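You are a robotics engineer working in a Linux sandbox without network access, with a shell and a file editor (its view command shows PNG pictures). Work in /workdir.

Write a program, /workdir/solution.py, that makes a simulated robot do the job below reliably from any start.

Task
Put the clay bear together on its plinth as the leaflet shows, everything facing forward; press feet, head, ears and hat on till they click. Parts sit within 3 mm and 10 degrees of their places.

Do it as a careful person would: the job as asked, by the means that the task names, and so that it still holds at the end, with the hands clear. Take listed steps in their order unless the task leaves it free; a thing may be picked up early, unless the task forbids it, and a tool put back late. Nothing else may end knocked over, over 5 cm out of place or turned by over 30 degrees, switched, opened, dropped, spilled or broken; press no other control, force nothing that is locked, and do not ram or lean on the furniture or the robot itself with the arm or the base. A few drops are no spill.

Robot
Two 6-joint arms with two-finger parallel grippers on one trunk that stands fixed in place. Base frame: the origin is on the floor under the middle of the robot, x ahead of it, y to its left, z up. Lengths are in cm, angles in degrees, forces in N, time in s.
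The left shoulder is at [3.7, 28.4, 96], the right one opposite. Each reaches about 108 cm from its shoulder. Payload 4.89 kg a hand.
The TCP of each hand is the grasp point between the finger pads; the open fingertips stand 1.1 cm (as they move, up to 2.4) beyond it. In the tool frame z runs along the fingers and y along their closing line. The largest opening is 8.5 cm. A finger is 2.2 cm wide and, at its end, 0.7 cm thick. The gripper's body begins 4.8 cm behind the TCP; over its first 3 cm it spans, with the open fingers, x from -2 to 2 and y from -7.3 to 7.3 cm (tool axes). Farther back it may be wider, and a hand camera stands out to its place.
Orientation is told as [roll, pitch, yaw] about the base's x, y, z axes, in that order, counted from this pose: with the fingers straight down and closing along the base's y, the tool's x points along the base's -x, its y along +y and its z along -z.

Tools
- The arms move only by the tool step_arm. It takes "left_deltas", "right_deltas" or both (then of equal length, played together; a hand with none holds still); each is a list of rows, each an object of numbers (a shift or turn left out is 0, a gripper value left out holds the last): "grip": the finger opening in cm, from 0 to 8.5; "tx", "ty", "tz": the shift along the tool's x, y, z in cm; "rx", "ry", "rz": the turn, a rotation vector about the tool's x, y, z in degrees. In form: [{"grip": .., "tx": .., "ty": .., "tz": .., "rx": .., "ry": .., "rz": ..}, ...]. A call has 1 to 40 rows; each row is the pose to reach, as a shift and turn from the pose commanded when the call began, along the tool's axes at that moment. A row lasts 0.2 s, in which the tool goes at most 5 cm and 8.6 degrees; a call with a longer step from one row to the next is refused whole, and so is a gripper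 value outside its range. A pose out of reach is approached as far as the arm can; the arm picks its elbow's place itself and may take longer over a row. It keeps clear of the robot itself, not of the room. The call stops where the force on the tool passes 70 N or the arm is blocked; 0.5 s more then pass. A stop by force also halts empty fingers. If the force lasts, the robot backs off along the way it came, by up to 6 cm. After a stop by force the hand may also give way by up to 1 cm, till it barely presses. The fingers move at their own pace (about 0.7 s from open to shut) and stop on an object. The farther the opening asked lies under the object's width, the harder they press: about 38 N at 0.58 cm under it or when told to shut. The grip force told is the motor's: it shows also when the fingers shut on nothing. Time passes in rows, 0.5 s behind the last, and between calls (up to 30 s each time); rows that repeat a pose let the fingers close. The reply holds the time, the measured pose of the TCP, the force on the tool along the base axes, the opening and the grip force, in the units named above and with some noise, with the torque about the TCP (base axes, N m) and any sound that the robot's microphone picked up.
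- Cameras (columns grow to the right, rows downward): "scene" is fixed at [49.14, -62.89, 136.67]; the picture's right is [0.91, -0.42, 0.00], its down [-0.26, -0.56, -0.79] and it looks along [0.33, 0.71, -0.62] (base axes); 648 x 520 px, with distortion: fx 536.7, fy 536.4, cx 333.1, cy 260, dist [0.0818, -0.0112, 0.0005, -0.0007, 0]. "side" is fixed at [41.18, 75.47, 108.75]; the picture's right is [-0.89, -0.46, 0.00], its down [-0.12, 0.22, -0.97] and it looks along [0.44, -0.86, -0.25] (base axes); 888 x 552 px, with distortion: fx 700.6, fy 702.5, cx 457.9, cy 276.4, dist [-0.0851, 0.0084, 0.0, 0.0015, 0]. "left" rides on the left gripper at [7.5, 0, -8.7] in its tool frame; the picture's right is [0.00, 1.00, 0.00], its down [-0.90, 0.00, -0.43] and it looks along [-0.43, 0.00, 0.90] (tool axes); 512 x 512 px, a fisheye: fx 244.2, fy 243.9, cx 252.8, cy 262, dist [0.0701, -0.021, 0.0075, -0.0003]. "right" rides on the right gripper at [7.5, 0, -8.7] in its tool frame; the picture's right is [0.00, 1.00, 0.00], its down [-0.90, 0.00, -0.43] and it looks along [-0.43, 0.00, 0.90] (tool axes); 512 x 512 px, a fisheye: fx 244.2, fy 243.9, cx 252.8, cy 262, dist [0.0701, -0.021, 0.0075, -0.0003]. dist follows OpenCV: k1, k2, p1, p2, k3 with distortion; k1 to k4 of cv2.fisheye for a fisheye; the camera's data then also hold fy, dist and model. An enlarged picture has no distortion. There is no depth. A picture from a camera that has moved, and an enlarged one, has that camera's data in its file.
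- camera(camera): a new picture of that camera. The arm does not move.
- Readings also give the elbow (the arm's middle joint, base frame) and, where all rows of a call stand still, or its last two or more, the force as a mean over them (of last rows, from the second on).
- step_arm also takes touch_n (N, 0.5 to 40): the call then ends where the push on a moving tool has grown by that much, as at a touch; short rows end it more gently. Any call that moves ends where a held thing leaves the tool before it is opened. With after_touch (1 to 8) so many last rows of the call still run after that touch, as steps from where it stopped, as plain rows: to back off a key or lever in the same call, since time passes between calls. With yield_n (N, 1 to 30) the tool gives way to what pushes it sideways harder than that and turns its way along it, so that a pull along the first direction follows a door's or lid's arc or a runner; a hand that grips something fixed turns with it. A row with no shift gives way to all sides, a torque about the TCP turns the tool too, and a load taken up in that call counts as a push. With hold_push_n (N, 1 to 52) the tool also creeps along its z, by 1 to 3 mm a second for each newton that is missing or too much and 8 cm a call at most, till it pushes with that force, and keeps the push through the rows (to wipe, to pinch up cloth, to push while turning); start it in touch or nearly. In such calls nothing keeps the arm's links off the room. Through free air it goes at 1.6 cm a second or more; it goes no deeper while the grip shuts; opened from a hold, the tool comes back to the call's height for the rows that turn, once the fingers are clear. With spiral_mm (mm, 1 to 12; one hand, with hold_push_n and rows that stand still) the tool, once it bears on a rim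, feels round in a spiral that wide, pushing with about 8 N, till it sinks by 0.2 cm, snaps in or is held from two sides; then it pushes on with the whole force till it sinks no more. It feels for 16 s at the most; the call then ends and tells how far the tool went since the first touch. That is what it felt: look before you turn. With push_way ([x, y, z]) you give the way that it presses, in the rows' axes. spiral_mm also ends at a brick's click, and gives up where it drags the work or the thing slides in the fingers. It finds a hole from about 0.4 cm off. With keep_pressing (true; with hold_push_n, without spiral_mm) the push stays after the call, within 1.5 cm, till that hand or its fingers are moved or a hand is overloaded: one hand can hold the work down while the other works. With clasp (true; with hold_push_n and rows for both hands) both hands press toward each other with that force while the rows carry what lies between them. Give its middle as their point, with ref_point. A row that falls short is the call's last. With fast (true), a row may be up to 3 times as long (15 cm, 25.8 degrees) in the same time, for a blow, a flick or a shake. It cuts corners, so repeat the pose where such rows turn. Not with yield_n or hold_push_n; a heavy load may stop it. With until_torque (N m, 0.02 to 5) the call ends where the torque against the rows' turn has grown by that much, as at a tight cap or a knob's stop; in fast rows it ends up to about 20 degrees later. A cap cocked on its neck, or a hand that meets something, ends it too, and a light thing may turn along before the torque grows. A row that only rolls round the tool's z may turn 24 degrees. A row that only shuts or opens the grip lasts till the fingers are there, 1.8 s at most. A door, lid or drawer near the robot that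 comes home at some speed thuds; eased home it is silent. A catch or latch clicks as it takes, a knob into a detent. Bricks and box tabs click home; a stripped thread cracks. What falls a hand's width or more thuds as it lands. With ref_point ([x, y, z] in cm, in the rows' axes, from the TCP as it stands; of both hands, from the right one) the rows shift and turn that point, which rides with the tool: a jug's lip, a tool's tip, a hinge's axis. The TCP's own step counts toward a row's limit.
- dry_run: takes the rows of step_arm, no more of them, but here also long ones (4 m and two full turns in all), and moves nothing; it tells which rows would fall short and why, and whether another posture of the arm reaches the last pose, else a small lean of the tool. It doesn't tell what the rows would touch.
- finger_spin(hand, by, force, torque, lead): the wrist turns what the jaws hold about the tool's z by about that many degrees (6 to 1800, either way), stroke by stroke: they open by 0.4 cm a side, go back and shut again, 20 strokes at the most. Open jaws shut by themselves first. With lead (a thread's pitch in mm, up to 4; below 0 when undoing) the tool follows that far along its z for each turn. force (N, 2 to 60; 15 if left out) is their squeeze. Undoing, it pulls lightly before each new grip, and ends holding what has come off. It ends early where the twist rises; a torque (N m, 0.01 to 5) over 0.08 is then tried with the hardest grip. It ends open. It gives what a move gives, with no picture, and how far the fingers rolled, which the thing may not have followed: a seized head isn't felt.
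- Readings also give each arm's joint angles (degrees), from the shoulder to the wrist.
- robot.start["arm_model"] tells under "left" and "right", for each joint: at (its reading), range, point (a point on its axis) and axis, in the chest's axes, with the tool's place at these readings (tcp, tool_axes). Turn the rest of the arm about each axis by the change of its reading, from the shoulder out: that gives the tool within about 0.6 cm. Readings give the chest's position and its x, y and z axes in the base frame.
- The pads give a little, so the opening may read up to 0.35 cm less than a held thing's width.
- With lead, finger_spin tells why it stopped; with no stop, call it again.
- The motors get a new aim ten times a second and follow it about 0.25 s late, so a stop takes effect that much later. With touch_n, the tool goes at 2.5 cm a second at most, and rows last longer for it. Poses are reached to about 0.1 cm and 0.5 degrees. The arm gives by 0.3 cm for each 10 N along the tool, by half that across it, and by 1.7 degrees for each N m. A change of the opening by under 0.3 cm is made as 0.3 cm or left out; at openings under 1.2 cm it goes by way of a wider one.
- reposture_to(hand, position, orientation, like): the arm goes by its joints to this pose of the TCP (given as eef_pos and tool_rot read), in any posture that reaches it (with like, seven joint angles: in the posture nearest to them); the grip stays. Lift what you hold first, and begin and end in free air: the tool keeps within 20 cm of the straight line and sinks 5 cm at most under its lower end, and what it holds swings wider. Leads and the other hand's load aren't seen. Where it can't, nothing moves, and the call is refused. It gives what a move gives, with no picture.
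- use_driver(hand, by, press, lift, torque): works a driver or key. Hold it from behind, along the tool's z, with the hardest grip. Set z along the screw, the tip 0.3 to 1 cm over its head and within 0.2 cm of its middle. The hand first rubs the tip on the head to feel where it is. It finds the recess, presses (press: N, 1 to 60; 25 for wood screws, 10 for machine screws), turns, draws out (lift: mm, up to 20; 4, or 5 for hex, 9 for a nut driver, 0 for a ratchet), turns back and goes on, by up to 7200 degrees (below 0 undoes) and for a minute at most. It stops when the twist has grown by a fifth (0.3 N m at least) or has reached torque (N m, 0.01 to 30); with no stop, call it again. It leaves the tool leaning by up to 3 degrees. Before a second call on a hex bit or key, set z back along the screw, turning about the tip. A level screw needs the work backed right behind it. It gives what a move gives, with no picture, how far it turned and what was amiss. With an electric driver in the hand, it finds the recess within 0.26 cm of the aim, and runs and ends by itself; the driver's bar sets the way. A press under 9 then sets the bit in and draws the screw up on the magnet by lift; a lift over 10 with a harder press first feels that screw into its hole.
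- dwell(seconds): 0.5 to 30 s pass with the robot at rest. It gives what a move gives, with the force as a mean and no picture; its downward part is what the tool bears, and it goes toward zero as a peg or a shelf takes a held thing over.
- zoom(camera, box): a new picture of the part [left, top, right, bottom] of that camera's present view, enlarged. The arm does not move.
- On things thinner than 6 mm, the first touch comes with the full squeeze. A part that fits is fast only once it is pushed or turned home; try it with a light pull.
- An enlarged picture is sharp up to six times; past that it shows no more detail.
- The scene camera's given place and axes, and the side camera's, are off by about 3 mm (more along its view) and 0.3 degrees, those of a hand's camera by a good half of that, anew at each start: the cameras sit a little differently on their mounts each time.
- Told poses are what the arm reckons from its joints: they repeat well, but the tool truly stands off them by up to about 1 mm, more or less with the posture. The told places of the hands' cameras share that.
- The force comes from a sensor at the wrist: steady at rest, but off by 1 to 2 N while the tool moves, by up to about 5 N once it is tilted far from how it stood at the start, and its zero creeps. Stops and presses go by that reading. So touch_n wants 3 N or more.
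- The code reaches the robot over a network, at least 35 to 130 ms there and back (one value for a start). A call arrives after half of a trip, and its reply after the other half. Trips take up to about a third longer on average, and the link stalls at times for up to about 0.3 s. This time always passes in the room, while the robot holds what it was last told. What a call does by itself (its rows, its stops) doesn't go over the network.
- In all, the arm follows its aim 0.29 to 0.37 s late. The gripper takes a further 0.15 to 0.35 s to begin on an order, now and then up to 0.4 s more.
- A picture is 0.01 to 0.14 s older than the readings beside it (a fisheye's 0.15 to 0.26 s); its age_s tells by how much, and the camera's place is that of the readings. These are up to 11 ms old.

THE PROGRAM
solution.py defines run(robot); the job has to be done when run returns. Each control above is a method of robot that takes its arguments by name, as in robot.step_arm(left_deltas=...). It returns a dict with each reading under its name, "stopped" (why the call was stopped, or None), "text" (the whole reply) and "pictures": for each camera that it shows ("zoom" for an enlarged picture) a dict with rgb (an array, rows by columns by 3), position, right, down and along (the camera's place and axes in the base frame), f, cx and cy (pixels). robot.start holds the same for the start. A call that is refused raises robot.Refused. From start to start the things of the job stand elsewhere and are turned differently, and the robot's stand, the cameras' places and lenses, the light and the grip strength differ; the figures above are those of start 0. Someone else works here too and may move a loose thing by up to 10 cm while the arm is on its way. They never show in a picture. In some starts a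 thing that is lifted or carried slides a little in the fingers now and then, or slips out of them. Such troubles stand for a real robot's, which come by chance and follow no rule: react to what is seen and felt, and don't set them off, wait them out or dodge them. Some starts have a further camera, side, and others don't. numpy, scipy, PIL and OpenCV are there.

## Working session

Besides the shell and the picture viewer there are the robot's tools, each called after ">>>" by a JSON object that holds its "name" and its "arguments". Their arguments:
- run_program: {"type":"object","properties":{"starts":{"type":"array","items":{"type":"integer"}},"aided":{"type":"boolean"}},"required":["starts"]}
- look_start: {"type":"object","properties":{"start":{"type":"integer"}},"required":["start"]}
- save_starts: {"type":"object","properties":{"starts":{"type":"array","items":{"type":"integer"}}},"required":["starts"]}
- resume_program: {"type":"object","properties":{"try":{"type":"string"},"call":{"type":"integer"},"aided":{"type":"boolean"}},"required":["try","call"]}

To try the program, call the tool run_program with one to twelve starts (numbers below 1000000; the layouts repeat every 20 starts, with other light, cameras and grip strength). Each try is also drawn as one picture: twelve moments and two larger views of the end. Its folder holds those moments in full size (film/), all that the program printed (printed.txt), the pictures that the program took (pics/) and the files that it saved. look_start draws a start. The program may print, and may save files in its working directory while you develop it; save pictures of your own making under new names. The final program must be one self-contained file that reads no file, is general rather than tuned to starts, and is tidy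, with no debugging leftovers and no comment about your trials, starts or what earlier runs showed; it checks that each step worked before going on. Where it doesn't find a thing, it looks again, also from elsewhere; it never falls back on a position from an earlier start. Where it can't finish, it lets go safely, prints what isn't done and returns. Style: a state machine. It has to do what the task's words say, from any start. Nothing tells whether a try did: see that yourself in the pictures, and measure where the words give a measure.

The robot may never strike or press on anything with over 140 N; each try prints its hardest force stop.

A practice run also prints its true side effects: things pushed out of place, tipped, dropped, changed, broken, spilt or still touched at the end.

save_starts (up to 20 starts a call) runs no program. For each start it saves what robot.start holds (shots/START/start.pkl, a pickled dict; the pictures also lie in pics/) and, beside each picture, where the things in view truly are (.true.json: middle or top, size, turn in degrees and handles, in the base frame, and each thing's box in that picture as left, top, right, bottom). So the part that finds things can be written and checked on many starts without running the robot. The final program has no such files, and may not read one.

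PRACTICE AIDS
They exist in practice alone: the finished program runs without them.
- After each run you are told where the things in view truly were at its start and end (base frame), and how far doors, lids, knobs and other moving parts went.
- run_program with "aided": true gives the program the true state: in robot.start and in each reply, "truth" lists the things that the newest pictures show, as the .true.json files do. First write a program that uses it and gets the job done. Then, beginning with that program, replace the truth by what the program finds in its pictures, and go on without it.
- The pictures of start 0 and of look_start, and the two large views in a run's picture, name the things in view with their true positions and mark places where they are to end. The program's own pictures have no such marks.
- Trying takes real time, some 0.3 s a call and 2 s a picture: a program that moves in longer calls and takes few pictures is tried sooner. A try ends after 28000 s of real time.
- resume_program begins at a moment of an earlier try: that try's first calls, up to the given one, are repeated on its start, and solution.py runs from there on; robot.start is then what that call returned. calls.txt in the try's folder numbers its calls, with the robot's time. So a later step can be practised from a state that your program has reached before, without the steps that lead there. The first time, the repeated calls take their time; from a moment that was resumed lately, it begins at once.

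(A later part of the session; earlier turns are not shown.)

```bash
cd /workdir && cat src/d_vision.py src/e_finding.py
```

```text
# -------------------------------------------------------------------- vision

class View:
    """A picture from a hand camera, with where the camera and the hand were."""

    def __init__(self, picture, mount, tool, width):
        self.rgb, self.tool, self.width = picture["rgb"], tool, width
        self.size = np.array(self.rgb.shape[1::-1])
        self.focal = np.array([picture["f"], picture.get("fy", picture["f"])])
        self.middle = np.array([picture["cx"], picture["cy"]])
        self.bend = picture["dist"] if picture.get("model") == "fisheye" else None
        self.told = pose(np.array([picture[k] for k in ("right", "down", "along")]).T, picture["position"])
        self.camera = self.told @ mount
        self.held, self.cache = [], {}

    def posed(self, camera):
        view = copy.copy(self)
        view.camera = camera
        return view

    @property
    def eye(self):
        return self.camera[:3, 3]

    def fisheye(self, theta):
        return theta * (1 + sum(k * theta ** (2 * i + 2) for i, k in enumerate(self.bend)))

    def project(self, points):
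        c = (np.atleast_2d(points) - self.eye) @ self.camera[:3, :3]
        if self.bend is None:
            return c[:, :2] / np.maximum(c[:, 2:], 0.5) * self.focal + self.middle
        r = np.hypot(c[:, 0], c[:, 1]) + 1e-9
        return c[:, :2] * (self.fisheye(np.arctan2(r, c[:, 2])) / r)[:, None] * self.focal + self.middle

    def ground(self, pixel, z):
        """Where the ray of a pixel meets the level z."""
        flat = (np.asarray(pixel) - self.middle) / self.focal
        if self.bend is not None:
            thetas = np.linspace(0, 1.5, 300)
            flat = unit(flat) * np.tan(np.interp(length(flat), self.fisheye(thetas), thetas))
        ray = self.camera[:3, :3] @ np.r_[flat, 1]
        return self.eye + ray * (z - self.eye[2]) / min(ray[2], -1e-3)

    def scale(self, point):
        """Pixels a cm at this point, in the direction that is shown coarsest."""
        return self.focal[0] / (length(point - self.eye) if self.bend is not None else
                                max((point - self.eye) @ self.camera[:3, 2], 1))

    def frames(self, pixels, border=4):
        inside = ((pixels > border) & (pixels < self.size - 1 - border)).all(1)
        if self.bend is not None:
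            inside &= np.linalg.norm((pixels - self.middle) / self.focal, axis=1) < 1.15
        return inside

    def shows_well(self, point):
        """Whether an enlarged picture of this point is worth taking."""
        return self.sees(point[None])[0] and angle(point - self.eye, self.camera[:3, 2]) < 52 \
            and length(point - self.eye) < 72

    def behind_hand(self, points, grow=0.04):
        """Which points the camera's own hand hides."""
        to_tool = inverse(self.tool)
        p, eye = apply(to_tool, points), apply(to_tool, self.eye)
        low, high = hand_boxes(self.width)[:, :-2]
        rays = (eye - p + 1e-9)[:, None]
        a, b = (low - grow - p[:, None]) / rays, (high + grow - p[:, None]) / rays
        return (np.minimum(a, b).max(2).clip(0) < np.maximum(a, b).min(2).clip(max=1)).any(1)

    def sees(self, points, others=(), grow=0.04):
        seen = self.frames(self.project(points)) & ~self.behind_hand(points, grow)
        for thing in (*others, *self.held):
            back = inverse(thing.pose)
            local, eye = apply(back, points), apply(back, self.eye)
            for solid in thing.shape.solids:
                seen &= ~solid.hides(local, eye, -0.03)
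        return seen

    def layer(self, name):
        """A colour channel or a colour mask, with the table's wood balanced to grey."""
        if "colour" not in self.cache:
            smooth = cv2.GaussianBlur(self.rgb.astype(np.float32), (0, 0), 0.8)
            self.cache["colour"] = smooth / np.float32(255 * wood_tint(smooth[::2, ::2]))
        if name not in self.cache:
            r, g, b = np.moveaxis(self.cache["colour"], 2, 0)
            self.cache[name] = np.ascontiguousarray({
                "red": lambda: r - g, "blue": lambda: (b - r) / 2, "yellow": lambda: g - b, "light": lambda: (r + g) / 2,
                "shade": lambda: -np.log(g + 0.02), "pallor": lambda: g / (r + 0.02),
                "is red": lambda: (g < 0.66 * r) & (r > 0.12),
                "is blue": lambda: (b > 2.15 * r) & (g > 1.3 * r) & (b > 0.3),
                "is yellow": lambda: (g - b > 0.135 * r) & (g > 0.78 * r) & (g > 0.25),
                "is pale": lambda: (b > 1.17 * r) & (b < 2 * r) & (g > 0.8 * r) & (r > 0.33),
                "is wood": lambda: (abs(g - r) < 0.2 * r) & (b > 0.65 * r) & (b < 1.22 * r) & (r > 0.1),
            }[name](), np.float32)
        return self.cache[name]

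    def sample(self, name, pixels):
        pixels = np.asarray(pixels, np.float32)
        flat = pixels.reshape(-1, 2)
        rows = np.resize(flat, (-(-len(flat) // 512), 512, 2))
        values = cv2.remap(self.layer(name), rows, None, cv2.INTER_LINEAR, borderMode=cv2.BORDER_REPLICATE)
        return values.reshape(-1, *values.shape[2:])[:len(flat)].reshape(pixels.shape[:-1] + values.shape[2:])


def wood_tint(rgb):
    """The colour of the table in a picture that is mostly table."""
    pixels = rgb.reshape(-1, 3).astype(float) + 1
    g, b = pixels[:, 1] / pixels[:, 0], pixels[:, 2] / pixels[:, 0]
    wood = (b > 0.4) & (b < 0.7) & (g > 0.68) & (g < 0.93) & (g - b > 0.17) & (pixels[:, 0] > 80)
    return np.array([1, np.median(g[wood]), np.median(b[wood])]) if wood.sum() > 2000 else np.array([1, 0.81, 0.57])


def outline(view, thing, others=(), spacing=5.0):
    """The visible edges of a thing: points, their outward normals in the picture, inks and loop sizes."""
    eye = apply(inverse(thing.pose), view.eye)
    points, normals, inks, sizes = [], [], [], []
    for piece in thing.shape.solids + thing.shape.marks:
        if isinstance(piece, Solid):
            pixels = view.project(apply(thing.pose, piece.points))
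            order = cv2.convexHull(pixels.astype(np.float32), returnPoints=False)[:, 0]
            loop, pixels, facing = piece.points[order], pixels[order], np.ones(len(order), bool)
        else:
            loop, pixels = piece.rim, view.project(apply(thing.pose, piece.rim))
            rays = eye - loop
            facing = np.sum(rays * piece.rim_normals, 1) > 0.25 * np.linalg.norm(rays, axis=1)
            if not facing.any():
                continue
        sides = np.roll(pixels, -1, 0) - pixels
        lengths = np.linalg.norm(sides, axis=1) + 1e-9
        ends = np.r_[0, np.cumsum(lengths)]
        marks = np.arange(spacing / 2, ends[-1], max(spacing, ends[-1] / 220))
        k = np.searchsorted(ends, marks) - 1
        share = ((marks - ends[k]) / lengths[k])[:, None]
        found = loop[k] * (1 - share) + np.roll(loop, -1, 0)[k] * share
        area = cv2.contourArea(pixels.astype(np.float32), True)
        keep = facing[k]
        for solid in thing.shape.solids:
            if solid is not piece and (isinstance(piece, Solid) or solid is not thing.shape.solids[0]):
                keep = keep & ~solid.hides(found, eye, -0.02)
        points.append(apply(thing.pose, found[keep]))
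        normals.append((np.c_[sides[k, 1], -sides[k, 0]] / lengths[k, None] * np.sign(area))[keep])
        inks += [piece.ink] * int(keep.sum())
        sizes += [abs(area) / ends[-1] * 2] * int(keep.sum())
    points, inks = np.vstack(points), np.array(inks)
    seen = view.sees(points, others)
    for other in (*others, *view.held):
        back = inverse(other.pose)
        local, beyond = apply(back, points), apply(back, 2 * points - view.eye)
        for solid in other.shape.solids:
            if solid.ink == "red":
                seen &= (inks != "red") | ~solid.hides(local, beyond, -0.03)
    return points[seen], np.vstack(normals)[seen], inks[seen], np.array(sizes)[seen]


def edges(view, thing, others, reach):
    """Seek the picture's edges within reach (cm) of a thing's outline.

    Gives the outline's points where one was found, how far off it is (cm), the way
    in space in which that is measured, and how many points were looked at.
    """
    points, normals, inks, sizes = outline(view, thing, others)
    if len(points) == 0:
        return np.zeros((0, 3)), np.zeros(0), np.zeros((0, 3)), 0
    local = (points - view.eye) @ view.camera[:3, :3]
    scale = view.focal[0] / local[:, 2]
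    span = float(np.clip(reach * np.median(scale), 2.5, 70))
    step = max(0.5, span / 30)
    ticks = np.arange(-span - 4 * step, span + 4.1 * step, step)
    lines = view.project(points)[:, None] + ticks[None, :, None] * normals[:, None]
    fall = np.zeros(lines.shape[:2])
    blur = max(1.0, 0.004 * np.median(scale), step) / step
    for ink in set(inks):
        mine = inks == ink
        name = "colour" if ink == "any" else ink.lstrip("-")
        slope = gaussian_filter1d(view.sample(name, lines[mine]), blur, axis=1, order=1) * blur
        if ink == "any":
            fall[mine] = np.sqrt(np.mean(slope ** 2, 2))
        else:
            fall[mine] = slope if ink[0] == "-" else -slope
    score = fall / (1 + (ticks / span) ** 2) * (abs(ticks) <= np.maximum(2.5, 0.8 * sizes)[:, None])
    best = score[:, 2:-2].argmax(1) + 2
    before, peak, after = (fall[np.arange(len(best)), best + d] for d in (-1, 0, 1))
    found = (peak > 0.014) & (peak >= before) & (peak >= after)
    offset = ticks[best] + step * np.clip(0.5 * (before - after) / (before - 2 * peak + after - 1e-9), -1, 1)
    ways = np.c_[normals, -np.sum(normals * local[:, :2], 1) / local[:, 2]] @ view.camera[:3, :3].T
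    return points[found], (offset / scale)[found], ways[found], len(points)


def robust_step(rows, offsets, weights, prior, strayed, width):
    """The step that best meets the rows, with outliers played down and a pull back to the prior."""
    step = np.zeros(rows.shape[1])
    for shrink in (2.5, 1.7, 1.2, 1, 1):
        w = weights / (1 + ((offsets - rows @ step) / (width * shrink)) ** 2) ** 2
        step = np.linalg.solve(rows.T @ (rows * w[:, None]) + prior, rows.T @ (w * offsets) - prior @ strayed)
    return step


def leeway(degrees, cm, axes=np.eye(3)):
    """How far a pose may be off, about and along these axes, as an information matrix."""
    both = np.kron(np.eye(2), axes)
    spread = np.r_[np.radians(degrees) * np.ones(3), cm * np.ones(3)]
    return both @ np.diag(spread ** -2.0) @ both.T


RESTING = leeway((0.15, 0.15, 30), (2, 2, 0.03))
LYING = leeway((1.5, 1.5, 30), (2, 2, 0.1))
ASKEW = leeway((10, 10, 30), (2, 2, 0.2))
COARSE, FINE = (0.6, 0.35, 0.2, 0.12, 0.08, 0.08), (0.25, 0.15, 0.08, 0.08)


def fit(thing, views, prior, others=(), reaches=COARSE, riders=()):
    """Fit a thing's outline to the views, along with those of the riders that are fixed to it.

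    Gives the thing as fitted and the share of the outlines that agrees with the pictures.
    """
    start, agreement = thing, 0.0
    tolerance = max(0.04, 1.7 / min(view.scale(thing.centre) for view in views)) + 0.02 * (len(views) > 1)
    for reach in reaches:
        group = [thing] + [rider.at(thing.pose @ inverse(start.pose) @ rider.pose) for rider in riders]
        rows, offsets, weights, looked = [], [], [], 0
        for view, member in itertools.product(views, group):
            points, offset, ways, count = edges(view, member, [*others, *without(group, member)], reach)
            rows.append(np.c_[np.cross(points - thing.centre, ways), ways])
            offsets.append(offset)
            weights.append(np.full(len(offset), min(1, 60 / max(count, 1)) / max(0.008, reach / 12) ** 2))
            looked += count
        rows, offsets = np.vstack(rows), np.concatenate(offsets)
        if len(offsets) < 12:
            return start, 0.0
        strayed = np.r_[rotation_vector(thing.pose @ inverse(start.pose)), thing.centre - start.centre]
        step = robust_step(rows, offsets, np.concatenate(weights), prior, strayed, max(0.6 * tolerance, reach / 3.5))
        thing = thing.at(shifted(turned(thing.pose, rotation(step[:3]), thing.centre), step[3:]))
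        agreement = np.sum(abs(offsets - rows @ step) < tolerance) / looked
    return thing, float(agreement)


def calibrate(plinth, views, mount):
    """Fit the plinth and a camera's error on its mount to views from different sides."""
    prior = np.zeros((12 + 3 * len(views),) * 2)
    prior[:6, :6] = leeway((0.1, 0.1, 20), 2)
    prior[6:12, 6:12] = leeway(0.17, (0.15, 0.15, 0.22))
    prior[12:, 12:] = np.eye(3 * len(views)) / 0.03 ** 2
    state = np.r_[np.zeros(6), rotation_vector(mount), mount[:3, 3], np.zeros(3 * len(views))]
    start = plinth
    for reach in (0.7, 0.5, 0.3, 0.15, 0.1, 0.08):
        rows, offsets = [], []
        for i, view in enumerate(views):
            view = view.posed(shifted(view.told @ mount, state[12 + 3 * i:15 + 3 * i]))
            points, offset, ways, _ = edges(view, plinth, (), reach)
            row = np.zeros((len(points), len(state)))
            row[:, :6] = np.c_[np.cross(points - plinth.centre, ways), ways]
            row[:, 6:12] = -np.c_[np.cross(points - view.eye, ways) @ view.camera[:3, :3], ways @ view.camera[:3, :3]]
            row[:, 12 + 3 * i:15 + 3 * i] = -ways
            rows.append(row)
            offsets.append(offset)
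        offsets = np.concatenate(offsets)
        weights = np.full(len(offsets), 0.2 / max(0.012, reach / 12) ** 2)
        state += robust_step(np.vstack(rows), offsets, weights, prior, state, max(0.025, reach / 3.5))
        plinth = start.at(shifted(turned(start.pose, rotation(state[:3]), start.centre), state[3:6]))
        mount = pose(rotation(state[6:9]), state[9:12])
    return plinth, mount


# ------------------------------------------------------------- finding things

SPOKES = oval(1, 1, 2, 16)
YAWS = np.arange(0, 360, 5)
SPINS = np.array([turn(Z, yaw) for yaw in YAWS])


def plinth_places(views, levels):
    """Where a dark disc of the plinth's size may lie on lighter wood, the likeliest place first."""
    xs, ys = np.arange(25, 121), np.arange(-70, 71)
    flat = np.stack(np.meshgrid(xs, ys, indexing="ij"), -1).reshape(-1, 2)
    scores = np.zeros((len(levels), len(xs), len(ys)))
    for score, level in zip(scores, levels):
        points = np.c_[flat, np.full(len(flat), level + PLINTH_TOP / 2)]
        for view in views:
            pixels = view.project(points)
            seen = view.sees(points).reshape(score.shape)
            shade, wood, red = (view.sample(name, pixels).reshape(score.shape) for name in ("shade", "is wood", "is red"))
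            inside, outside = np.array([shade, seen * np.maximum(wood, red)]), np.array([shade, seen * wood])
            for spoke, gap in itertools.product(SPOKES, (0.8, 1.8)):
                inner = np.roll(inside, -np.rint(spoke * (PLINTH_RADIUS - gap)).astype(int), (1, 2))
                outer = np.roll(outside, -np.rint(spoke * (PLINTH_RADIUS + gap)).astype(int), (1, 2))
                score += inner[1] * outer[1] * np.clip(inner[0] - outer[0] - 0.15, -0.3, 0.3) / (9.6 * len(views))
    places = []
    while len(places) < 3 and scores.max() > 0.2:
        k, i, j = np.unravel_index(scores.argmax(), scores.shape)
        places.append(np.array([xs[i], ys[j], levels[k]], float))
        scores[:, np.hypot(xs[:, None] - xs[i], ys - ys[j]) < 8] = 0
    return places


def plinth_yaws(plinth, views):
    """The turns of the plinth that put its pegs, or the feet on them, where the pictures show them."""
    pegs = np.array([(s * FOOT_PEG[0], FOOT_PEG[1], PLINTH_TOP + 0.5) for s in (-1, 1)])
    yaws = np.arange(0, 360, 2)
    points = np.vstack([apply(plinth.pose, pegs @ turn(Z, yaw).T) for yaw in yaws])
    score = np.zeros(len(yaws))
    for view in views:
        pixels = view.project(points)
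        shade = view.sample("shade", pixels)
        stands_out = np.maximum(np.clip(np.median(shade) - shade, 0, 0.5) * 2, view.sample("is red", pixels))
        score += (stands_out * view.sees(points)).reshape(-1, 2).prod(1)
    score = gaussian_filter1d(score, 1.5, mode="wrap")
    best = []
    while len(best) < 6 and score.max() > 0.02:
        best.append(yaws[score.argmax()])
        score[abs((yaws - best[-1] + 180) % 360 - 180) < 12] = 0
    return best


def find_leaflets(views, level):
    """The standing leaflets: pale boards whose lower edge and corners have wood beside them."""
    slope = unit(LEAFLET_SLOPE)
    pairs = [(x * X + 0.8 * slope, x * X - 1.2 * Y) for x in np.linspace(-0.95, 0.95, 12) * LEAFLET_HALF]
    pairs += [(s * (LEAFLET_HALF - 1) * X + up * slope, s * (LEAFLET_HALF + 1.5) * X + up * slope)
              for s in (-1, 1) for up in (1, 2, 3, 4.5, 6)]
    probes = np.array(pairs).transpose(1, 0, 2).reshape(-1, 3)
    places = np.array(list(itertools.product(np.arange(50, 125, 1.0), np.arange(-110, 70, 1.5), [level])))
    yaws = np.arange(-126, -53, 4)
    scores = np.zeros((len(yaws), len(places)))
    for view in views:
        likely = np.flatnonzero(view.sample("is wood", view.project(places - 2 * X))
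                                * sum(view.sample("is pale", view.project(places + up * (X / 2 + Z))) for up in (1, 2)))
        for score, yaw in zip(scores, yaws):
            pixels = view.project((places[likely, None] + probes @ turn(Z, yaw).T).reshape(-1, 3))
            pale, wood = ((view.sample(name, pixels) * view.frames(pixels)).reshape(len(likely), 2, -1)
                          for name in ("is pale", "is wood"))
            score[likely] += np.mean((pale * (1 - wood))[:, 0] * (wood * (1 - pale))[:, 1], 1)
    found = []
    while len(found) < 2 and scores.max() > 0.6:
        k, i = np.unravel_index(scores.argmax(), scores.shape)
        leaflet = Thing("leaflet", pose(turn(Z, yaws[k]), places[i]))
        found.append(fit(leaflet, views, leeway((0.1, 0.1, 3), (1, 1.5, 0.1)), reaches=(1.5, 1, 0.6))[0])
        scores[:, np.linalg.norm(places - places[i], axis=1) < 40] = 0
    return found


def unexplained(view, colour, known):
    """The mask of a colour, without what the known things account for."""
    mask = (view.layer("is " + colour) > 0.5).astype(np.uint8)
    cover = np.zeros_like(mask)
    for thing in known:
        for solid in thing.shape.solids:
            points = thing.shape.skin if thing.kind == "leaflet" else solid.points
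            if thing.kind == "leaflet" or solid.ink == colour:
                points = apply(thing.pose, solid.centre + (points - solid.centre) * (1 + 0.3 / solid.radius))
                hull = cv2.convexHull(np.clip(view.project(points), -2e4, 2e4).round().astype(np.int32))
                cv2.fillConvexPoly(cover, hull, 1)
    return mask * (1 - cv2.dilate(cover, np.ones((3, 3), np.uint8)))


def spots(view, level, known):
    """The coloured patches on the table that no known thing accounts for: colour and place, the boldest first."""
    found = []
    for colour in sorted(set(COLOURS.values())):
        count, labels, stats, middles = cv2.connectedComponentsWithStats(unexplained(view, colour, known))
        for label in range(1, count):
            at = view.ground(middles[label], level + 1)
            if 0.35 < stats[label, cv2.CC_STAT_AREA] / view.scale(at) ** 2 < 150 and view.sees(at[None])[0]:
                found.append((view.layer(colour)[labels == label].sum(), colour, at))
    return [spot[1:] for spot in sorted(found, key=lambda spot: -spot[0])]


def lies_there(thing, views, others):
    """Whether the views show a part's colour wherever they should."""
    solid = thing.shape.solids[0]
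    points = apply(thing.pose, solid.centre + 0.5 * (solid.points - solid.centre))
    shares = []
    for view in views:
        pixels = view.project(points[view.sees(points, others)])
        if len(pixels) > len(points) / 3:
            shares.append(1 - view.sample("is wood", pixels).mean())
    return min(shares, default=1) > 0.6


def guesses(view, colour, at, level, known):
    """Parts that would look like the patch of colour at this place, each with its misfit (cm)."""
    size = int(0.25 * view.scale(at)) | 1
    mask = cv2.morphologyEx(unexplained(view, colour, known), cv2.MORPH_OPEN, np.ones((3, 3), np.uint8))
    labels = cv2.connectedComponents(cv2.dilate(mask, np.ones((size, size), np.uint8)))[1] * mask
    pixels = np.argwhere(labels)[:, ::-1]
    if len(pixels) == 0:
        return []
    x, y = pixels[np.linalg.norm(pixels - view.project(at), axis=1).argmin()]
    support = (pixels[labels[labels > 0] == labels[y, x]] @ SPOKES.T).max(0)
    middle = support @ SPOKES / 8
    found = []
    for kind in (kind for kind in COLOURS if COLOURS[kind] == colour):
        points = np.vstack([s.points[::3] if len(s.points) > 200 else s.points
                            for s in SHAPES[kind].solids if s.ink == colour])
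        for down in RESTS[kind]:
            lying = resting(kind, down, 0, 0, 0, level)
            place = view.ground(middle, lying.centre[2])
            spun = apply(lying.pose, points) @ SPINS.transpose(0, 2, 1) + place * (1, 1, 0)
            miss = support - (view.project(spun.reshape(-1, 3)).reshape(len(YAWS), -1, 2) @ SPOKES.T).max(1)
            shifts = miss @ SPOKES / 8
            misfit = np.sqrt(np.mean((miss - shifts @ SPOKES.T) ** 2, 1)) / view.scale(at)
            for i in np.flatnonzero((misfit <= np.roll(misfit, 1)) & (misfit <= np.roll(misfit, -1))):
                x, y, _ = view.ground(middle + shifts[i], lying.centre[2])
                found.append((misfit[i], resting(kind, down, YAWS[i], x, y, level)))
    return sorted(found, key=lambda pair: pair[0])


def paint_evidence(thing, view, others):
    """How much of a part's paint shows where it should, less what is missing: a share of all of it."""
    painted = [mark for mark in thing.shape.marks if mark.painted]
    if not painted:
        return 0.0
    points = apply(thing.pose, np.vstack([mark.inside for mark in painted]))
    normals = np.vstack([mark.inside_normals for mark in painted]) @ thing.pose[:3, :3].T
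    areas = np.concatenate([mark.areas for mark in painted])
    rays = view.eye - points
    facing = np.clip(np.sum(rays * normals, 1) / np.linalg.norm(rays, axis=1) * 3 - 0.5, 0, 1)
    there = np.clip((view.sample("pallor", view.project(points)) - 0.55) * 8, -1, 1)
    return float(np.sum(areas * facing * there * view.sees(points, others)) / areas.sum())


def differs(a, b):
    """Whether two readings of one patch differ by more than which side is the front."""
    if a.kind != b.kind or length(a.centre - b.centre) > 1:
        return True
    if a.kind == "hat":
        return angle(a.pose[:3, 2], b.pose[:3, 2]) > 25
    return twist(a.pose, b.pose) > 25 and (a.kind == "collar" or twist(a.pose @ HALF_TURN, b.pose) > 25)


def rate(thing, views, others):
    """Fit a guess to each view.  Gives its score, the part as fitted, and how clearly the paint tells its front."""
    fits = [fit(Thing(thing.kind, thing.pose, thing.shape.unpainted()), [view], LYING, others, (0.45, 0.25, 0.15, 0.1))
            for view in views]
    flips = [np.eye(4), HALF_TURN] if thing.kind in FRONTED else [np.eye(4)]
    paints = [sum(paint_evidence(thing.at(fitted.pose @ flip), view, others) for (fitted, _), view in zip(fits, views))
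              for flip in flips]
    fitted = thing.at(max(fits, key=lambda pair: pair[1])[0].pose @ flips[np.argmax(paints)])
    usual = angle(fitted.pose[2, :3], -RESTS[thing.kind][0]) < 8
    agreement = np.mean(sorted(agreement for _, agreement in fits)[-2:])
    return (agreement + 0.25 * np.clip(max(paints), -1, 1) + 0.08 * usual, fitted,
            np.ptp(paints) if thing.kind in FRONTED else 1)


def identify(views, colour, at, level, known):
    """The part that best explains the patch of colour at a place, or None."""
    options = []
    for view in views:
        found = guesses(view, colour, at, level, known)
        for misfit, thing in found[:20]:
            if misfit < min(found[0][0] + 0.06, 0.35) and all(differs(thing, other) for other in options):
                options.append(thing)
    near = [thing for thing in known if thing.kind != "leaflet" and length(thing.centre - at) < 15]
    rated = [rate(thing, views, near) for thing in options]
    score, best, front = max(rated, key=lambda rating: rating[0], default=(0, None, 0))
    if score < 0.35:
        return None
    rival = max([other_score for other_score, other, _ in rated if differs(other, best)], default=0)
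    best.sure = score > 0.45 and score - rival > 0.1 and front > 0.3
    return best
```

```bash
cd /workdir && cat src/c_robot_model.py src/f_hand.py src/g_room.py
```

```text
# ------------------------------------------------------- the robot's own build

FINGERS_DOWN = np.diag([-1.0, 1.0, -1.0])
LENS = pose(turn(Y, -25.49) @ np.array([[0, -1, 0], [1, 0, 0], [0, 0, 1.0]]), (7.5, 0, -8.7))
WIDEST, PAD_HALF, PAD_LENGTH = 8.5, 1.1, 3.75


def fingertip(width):
    """How far the fingertips stand beyond the TCP at this opening."""
    return float(np.sqrt(5.7 ** 2 - (width / 2 - 0.57) ** 2) - 3.26)


def hand_boxes(width):
    """The hand as boxes in the tool frame: low and high corners.  The first four are the fingers."""
    h, tip = width / 2, fingertip(width)
    root = tip - PAD_LENGTH
    paired = [(PAD_HALF, h, h + 0.7, root, tip),
              (0.75, h + 0.7, h + 1.35, root, tip - 0.6),
              (1.5, h, h + 3.3, tip - 5.6, root),
              (1.95, min(h, 0.4 + 0.6 * h), min(h + 4.6, 7.5), -4.8, max(tip - 4.6, -4.7))]
    boxes = [((-x, min(s * y0, s * y1), z0), (x, max(s * y0, s * y1), z1))
             for x, y0, y1, z0, z1 in paired for s in (-1, 1)]
    boxes += [((-2, -7.4, -9.4), (2, 7.4, -4.8)), ((-3.8, -3.8, -30), (3.8, 3.8, -10)),
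              ((-5.5, -1.5, -12.2), (-2, 1.5, -8.3)), ((3.7, -1.5, -12.9), (9.9, 1.5, -8.3))]
    return np.array(boxes).transpose(1, 0, 2)


def tool_pose(reading, side):
    roll, pitch, yaw = reading[side + "_tool_rot"]
    return pose(turn(Z, yaw) @ turn(Y, pitch) @ turn(X, roll) @ FINGERS_DOWN, reading[side + "_eef_pos"])


class Kinematics:
    """One arm with its elbow up and its wrist unflipped.  The right arm is the left one mirrored."""

    def __init__(self, start, side):
        model = start["arm_model"][side]
        used = [0, 1, 3, 4, 5, 6]
        self.mirror = np.array([1, 1 if side == "left" else -1, 1.0])
        p = (np.array(model["point"])[used] + start["chest position"]) * self.mirror
        tcp = (np.array(model["tcp"]) + start["chest position"]) * self.mirror
        across, axis5, axis6 = (np.array(model["axis"][i]) * self.mirror for i in (1, 5, 6))
        wrist = p[5] + axis6 * ((p[4] - p[5]) @ axis6)
        flat = np.eye(3) - np.outer(across, across)
        self.base = p[0]
        self.upper, self.fore = length(flat @ (p[2] - p[0])), length(flat @ (p[3] - p[2]))
        self.aside = abs((wrist - p[0]) @ across)
        self.link, self.tool = abs((wrist - p[4]) @ axis5), length(tcp - wrist)
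        self.limits = np.array(model["range"], float)[used] + [
            (5, -5), (5, -5), (12, -8), (5, -5), (0, 0), (4, -4)]
        self.limits[4] = (14, 164)

    def frames(self, q):
        """The elbow, the forearm's end, the two wrist centres and the tool's axes, for the left arm."""
        R1 = turn(Z, -q[0])
        elbow = self.base + self.upper * (R1 @ turn(Y, q[1]))[:, 2]
        end = elbow + self.fore * (R1 @ turn(Y, q[1] + q[2]))[:, 2]
        R4 = R1 @ turn(Y, q[1] + q[2] - q[3])
        first = end - self.aside * R1[:, 1]
        R = R4 @ turn(X, q[4] - 90) @ turn(Z, q[5]) @ FINGERS_DOWN
        return elbow, end, first, first + self.link * R4[:, 0], R

    def forward(self, q):
        *_, wrist, R = self.frames(q)
        return pose(self.mirror[:, None] * R * self.mirror, (wrist + self.tool * R[:, 2]) * self.mirror)

    def bones(self, q):
        """The forearm and the wrist housings as balls: centres and radii."""
        elbow, end, first, wrist, _ = self.frames(q)
        rods = [(elbow, end, 7, 5.5), (end, first, 4, 5.0), (first - 0.2 * (wrist - first), wrist, 4, 4.6)]
        centres = np.vstack([np.linspace(a, b, n) for a, b, n, _ in rods]) * self.mirror
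        return centres, np.concatenate([np.full(n, r) for _, _, n, r in rods])

    def solve(self, T, strict=True):
        """The joint angles for a pose of the tool, or None when it is out of reach."""
        R = self.mirror[:, None] * T[:3, :3] * self.mirror
        wrist = T[:3, 3] * self.mirror - self.tool * R[:, 2] - self.base
        far = np.hypot(wrist[0], wrist[1])
        if far < self.aside + 5:
            return None
        q1 = -bearing(wrist) - np.degrees(np.arcsin(self.aside / far))
        R1 = turn(Z, -q1)
        way = R1.T @ R[:, 2]
        q5 = 90 + np.degrees(np.arcsin(np.clip(way[1], -1, 1)))
        pitch = np.degrees(np.arctan2(-way[0], -way[2]))
        R4 = R1 @ turn(Y, pitch)
        q6 = bearing(((R4 @ turn(X, q5 - 90)).T @ R @ FINGERS_DOWN)[:, 0])
        out, _, up = R1.T @ (wrist - self.link * R4[:, 0])
        bend = (out ** 2 + up ** 2 - self.upper ** 2 - self.fore ** 2) / (2 * self.upper * self.fore)
        if strict and abs(bend) > 1:
            return None
        q3 = np.arccos(np.clip(bend, -1, 1))
        q2 = np.degrees(np.arctan2(out, up) - np.arctan2(self.fore * np.sin(q3), self.upper + self.fore * np.cos(q3)))
        q = np.array([q1, q2, np.degrees(q3), q2 + np.degrees(q3) - pitch, q5, q6])
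        if strict and ((q < self.limits[:, 0]) | (q > self.limits[:, 1])).any():
            return None
        return q


# --------------------------------------------------------------------- a hand

class Trouble(Exception):
    """A step did not go as planned; the state machine looks again and goes on from what it finds."""


class Hand:
    """Moves one arm, takes its camera's pictures and keeps track of what it holds."""

    def __init__(self, robot, side, readings):
        self.robot, self.side, self.readings = robot, side, readings
        self.arm = Kinematics(robot.start, side)
        self.lens = robot.start["pictures"][side]
        self.outward = self.arm.mirror[1]
        self.rest = pose(turn(Z, -28 * self.outward) @ turn(Y, -25) @ FINGERS_DOWN,
                         np.add(robot.start["chest position"], (44, 42 * self.outward, 12)))
        self.mount, self.calibrated = np.eye(4), False
        self.held, self.clicked = None, False

    @property
    def pose(self):
        return tool_pose(self.readings, self.side)

    @property
    def width(self):
        return self.readings[self.side + "_width"]

    @property
    def pinches(self):
        """Whether the fingers press on something between them."""
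        return self.readings[self.side + "_finger_force"] > 5 and self.width > 0.4

    def load(self, tool=None):
        """The held part where it is in the room, or would be with this pose of the tool."""
        return self.held.at((self.pose if tool is None else tool) @ self.held.pose)

    def placing(self, T):
        """The pose of the tool that brings the held part to this pose."""
        return T @ inverse(self.held.pose)

    def balls(self, tool):
        """The arm and the hand as balls, for the other arm to keep clear of."""
        centres, radii = self.arm.bones(self.arm.solve(tool, strict=False))
        return np.vstack([centres, apply(tool, [(0, 0, -2), (2, 0, -10), (0, 0, -18)])]), np.r_[radii, 8, 9, 6] + 4

    def send(self, rows, **options):
        reply = self.robot.step_arm(**{self.side + "_deltas": rows}, **options)
        self.readings.update(reply)
        for sound in str(reply.get("heard") or "").replace(",", " ").split():
            self.clicked = {"snap": True, "click": True, "pop": False}.get(sound, self.clicked)
        return reply["stopped"]

    def follow(self, poses, grip=None, **options):
        """Go through these poses, one a row.  Gives why the hand stopped short, or None."""
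        while poses:
            origin, rows = self.pose, []
            for T in itertools.takewhile(lambda T: twist(origin, T) < 150, poses[:40]):
                step = inverse(origin) @ T
                values = np.r_[step[:3, 3], np.degrees(rotation_vector(step))]
                rows.append(dict(zip(("tx", "ty", "tz", "rx", "ry", "rz"), values.tolist())))
            if grip is not None:
                rows = [dict(row, grip=float(np.clip(grip, 0, WIDEST))) for row in rows]
            stopped, poses = self.send(rows, **options), poses[len(rows):]
            if stopped:
                return stopped
        return None

    def line(self, goal, cm=1.0, **options):
        """Go straight to a pose at so many cm a row, and settle there."""
        return self.follow(straight(self.pose, goal, cm) + [goal] * 2, **options)

    def grip(self, width):
        self.send([{"grip": float(np.clip(width, 0, WIDEST))}])

    def view(self, picture):
        view = View(picture, self.mount, self.pose, self.width)
        view.held = [self.load()] if self.held else []
        return view

    def wide(self):
        return self.view(self.robot.camera(camera=self.side)["pictures"][self.side])

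    def aimed(self, tool=None):
        """What the camera would have in view from this pose of the tool; no picture is taken."""
        tool = self.pose if tool is None else tool
        view = View(self.lens, self.mount, tool, self.width).posed(tool @ LENS @ self.mount)
        view.held = [self.load(tool)] if self.held else []
        return view

    def close_up(self, points, border=1.0):
        """An enlarged picture that holds these points with a border (cm) round them."""
        lens = self.aimed()
        pixels = lens.project(points)
        room = border * lens.focal[0] / np.linalg.norm(np.atleast_2d(points) - lens.eye, axis=1).min()
        low, high = pixels.min(0) - room, pixels.max(0) + room
        half = np.clip((high - low).max() / 2, 42, 170)
        middle = np.clip((low + high) / 2, half + 8, lens.size - half - 8)
        box = [int(v) for v in (*(middle - half), *(middle + half))]
        return self.view(self.robot.zoom(camera=self.side, box=box)["pictures"]["zoom"])


# ------------------------------------------------------------------- the room

WORK_RADIUS = 56


class Room:
    """What is known of the table and the things on it."""

    def __init__(self):
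        self.level = self.plinth = None
        self.mounted = {}  # slot name -> pose of the part in the plinth's frame
        self.loose, self.leaflets = [], []
        self.unclear = []  # places of things that are seen but not yet made out
        self.ground = []  # places that are known to be table

    def part(self, name):
        return self.plinth if name == "plinth" else Thing(SLOTS[name].kind, self.plinth.pose @ self.mounted[name])

    def figure(self, but=None):
        return [self.part(name) for name in ("plinth", *self.mounted) if name != but] if self.plinth else []

    def things(self):
        return self.figure() + self.loose + self.leaflets

    def near(self, point, but=None):
        """The things that may stand in a close view of this point."""
        return [thing for thing in without(self.figure() + self.loose, but) if length(thing.centre - point) < 18]

    def seat(self, slot):
        return self.part(slot.parent).pose @ slot.seat

    def way(self, slot):
        return self.part(slot.parent).pose[:3, :3] @ slot.way

    def due(self):
        """The open slots of the leaflet's first unfinished step."""
        todo = [slot for slot in SLOTS.values() if slot.name not in self.mounted]
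        return [slot for slot in todo if slot.kind == todo[0].kind]

    def lacks(self, colour):
        """Whether a part of this colour is still to be found."""
        wanted = sum(COLOURS[slot.kind] == colour for slot in SLOTS.values())
        return sum(COLOURS.get(thing.kind) == colour and thing.sure for thing in self.loose) \
            + sum(COLOURS[SLOTS[name].kind] == colour for name in self.mounted) < wanted

    def misfit(self, slot, part):
        """How a part stands to its seat: cm still to go, cm beside the peg, degrees turned."""
        seat, way = self.seat(slot), self.way(slot)
        off = apply(seat, slot.mouth) - min((apply(part.pose @ S, slot.mouth) for S in SYMMETRIES[slot.kind]),
                                            key=lambda mouth: -mouth @ way)
        turned_by = angle(seat[:3, 2], part.pose[:3, 2]) if slot.kind == "hat" else \
            min(twist(seat, part.pose @ S) for S in SYMMETRIES[slot.kind])
        return float(off @ way), length(off - (off @ way) * way), turned_by

    def on_peg(self, slot, part):
        to_go, beside, turned_by = self.misfit(slot, part)
        return -0.5 < to_go < slot.travel - 0.25 and beside < 0.4 and turned_by < 40

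    def space(self, but=None, arms=(), fine=False):
        """What a hand has to keep clear of, but for one loose part or slot.  Off the work area it stays high."""
        balls = [(np.zeros((0, 3)), 0), *arms, (np.reshape(self.unclear, (-1, 3)), 4.5)]
        for things, margin in ((self.figure(but), 0.08), (without(self.loose, but), 0.4), (self.leaflets, 1.3)):
            balls += [(apply(t.pose, t.shape.skin if fine else t.shape.sparse), margin + 0.3 * (not fine))
                      for t in things]
        if self.plinth:
            fence = itertools.product(np.arange(-20, 41, 8), (-WORK_RADIUS - 10, WORK_RADIUS + 10), (5, 15))
            balls.append((np.array(list(fence)) + self.plinth.pose[:3, 3], 10))
        return Space(self.level or 0, np.vstack([points for points, _ in balls]),
                     np.concatenate([np.broadcast_to(radius, len(points)) for points, radius in balls]))

    def free_spots(self, part):
        """A few open places on the table, the handiest first."""
        ground = np.float32([place[:2] for place in self.ground])
        hull = cv2.convexHull(ground)
        grid = itertools.product(*(np.arange(low, high + 1, 2.0) for low, high in zip(ground.min(0), ground.max(0))))
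        spots = np.array([spot for spot in grid if cv2.pointPolygonTest(hull, spot, True) > -1]).reshape(-1, 2)
        taken = np.vstack([apply(thing.pose, thing.shape.sparse) for thing in without(self.things(), part)])
        clear = cdist(spots, taken[:, :2]).min(1)
        score = np.minimum(clear, 12) - 0.1 * np.linalg.norm(spots - part.centre[:2], axis=1) \
            - 0.25 * abs(spots[:, 0] - 68) - 100 * (clear < part.shape.radius + 1)
        found = []
        while len(found) < 4 and len(spots) and score.max() > -50:
            found.append(spots[score.argmax()])
            score[np.linalg.norm(spots - found[-1], axis=1) < 9] = -100
        return found
```

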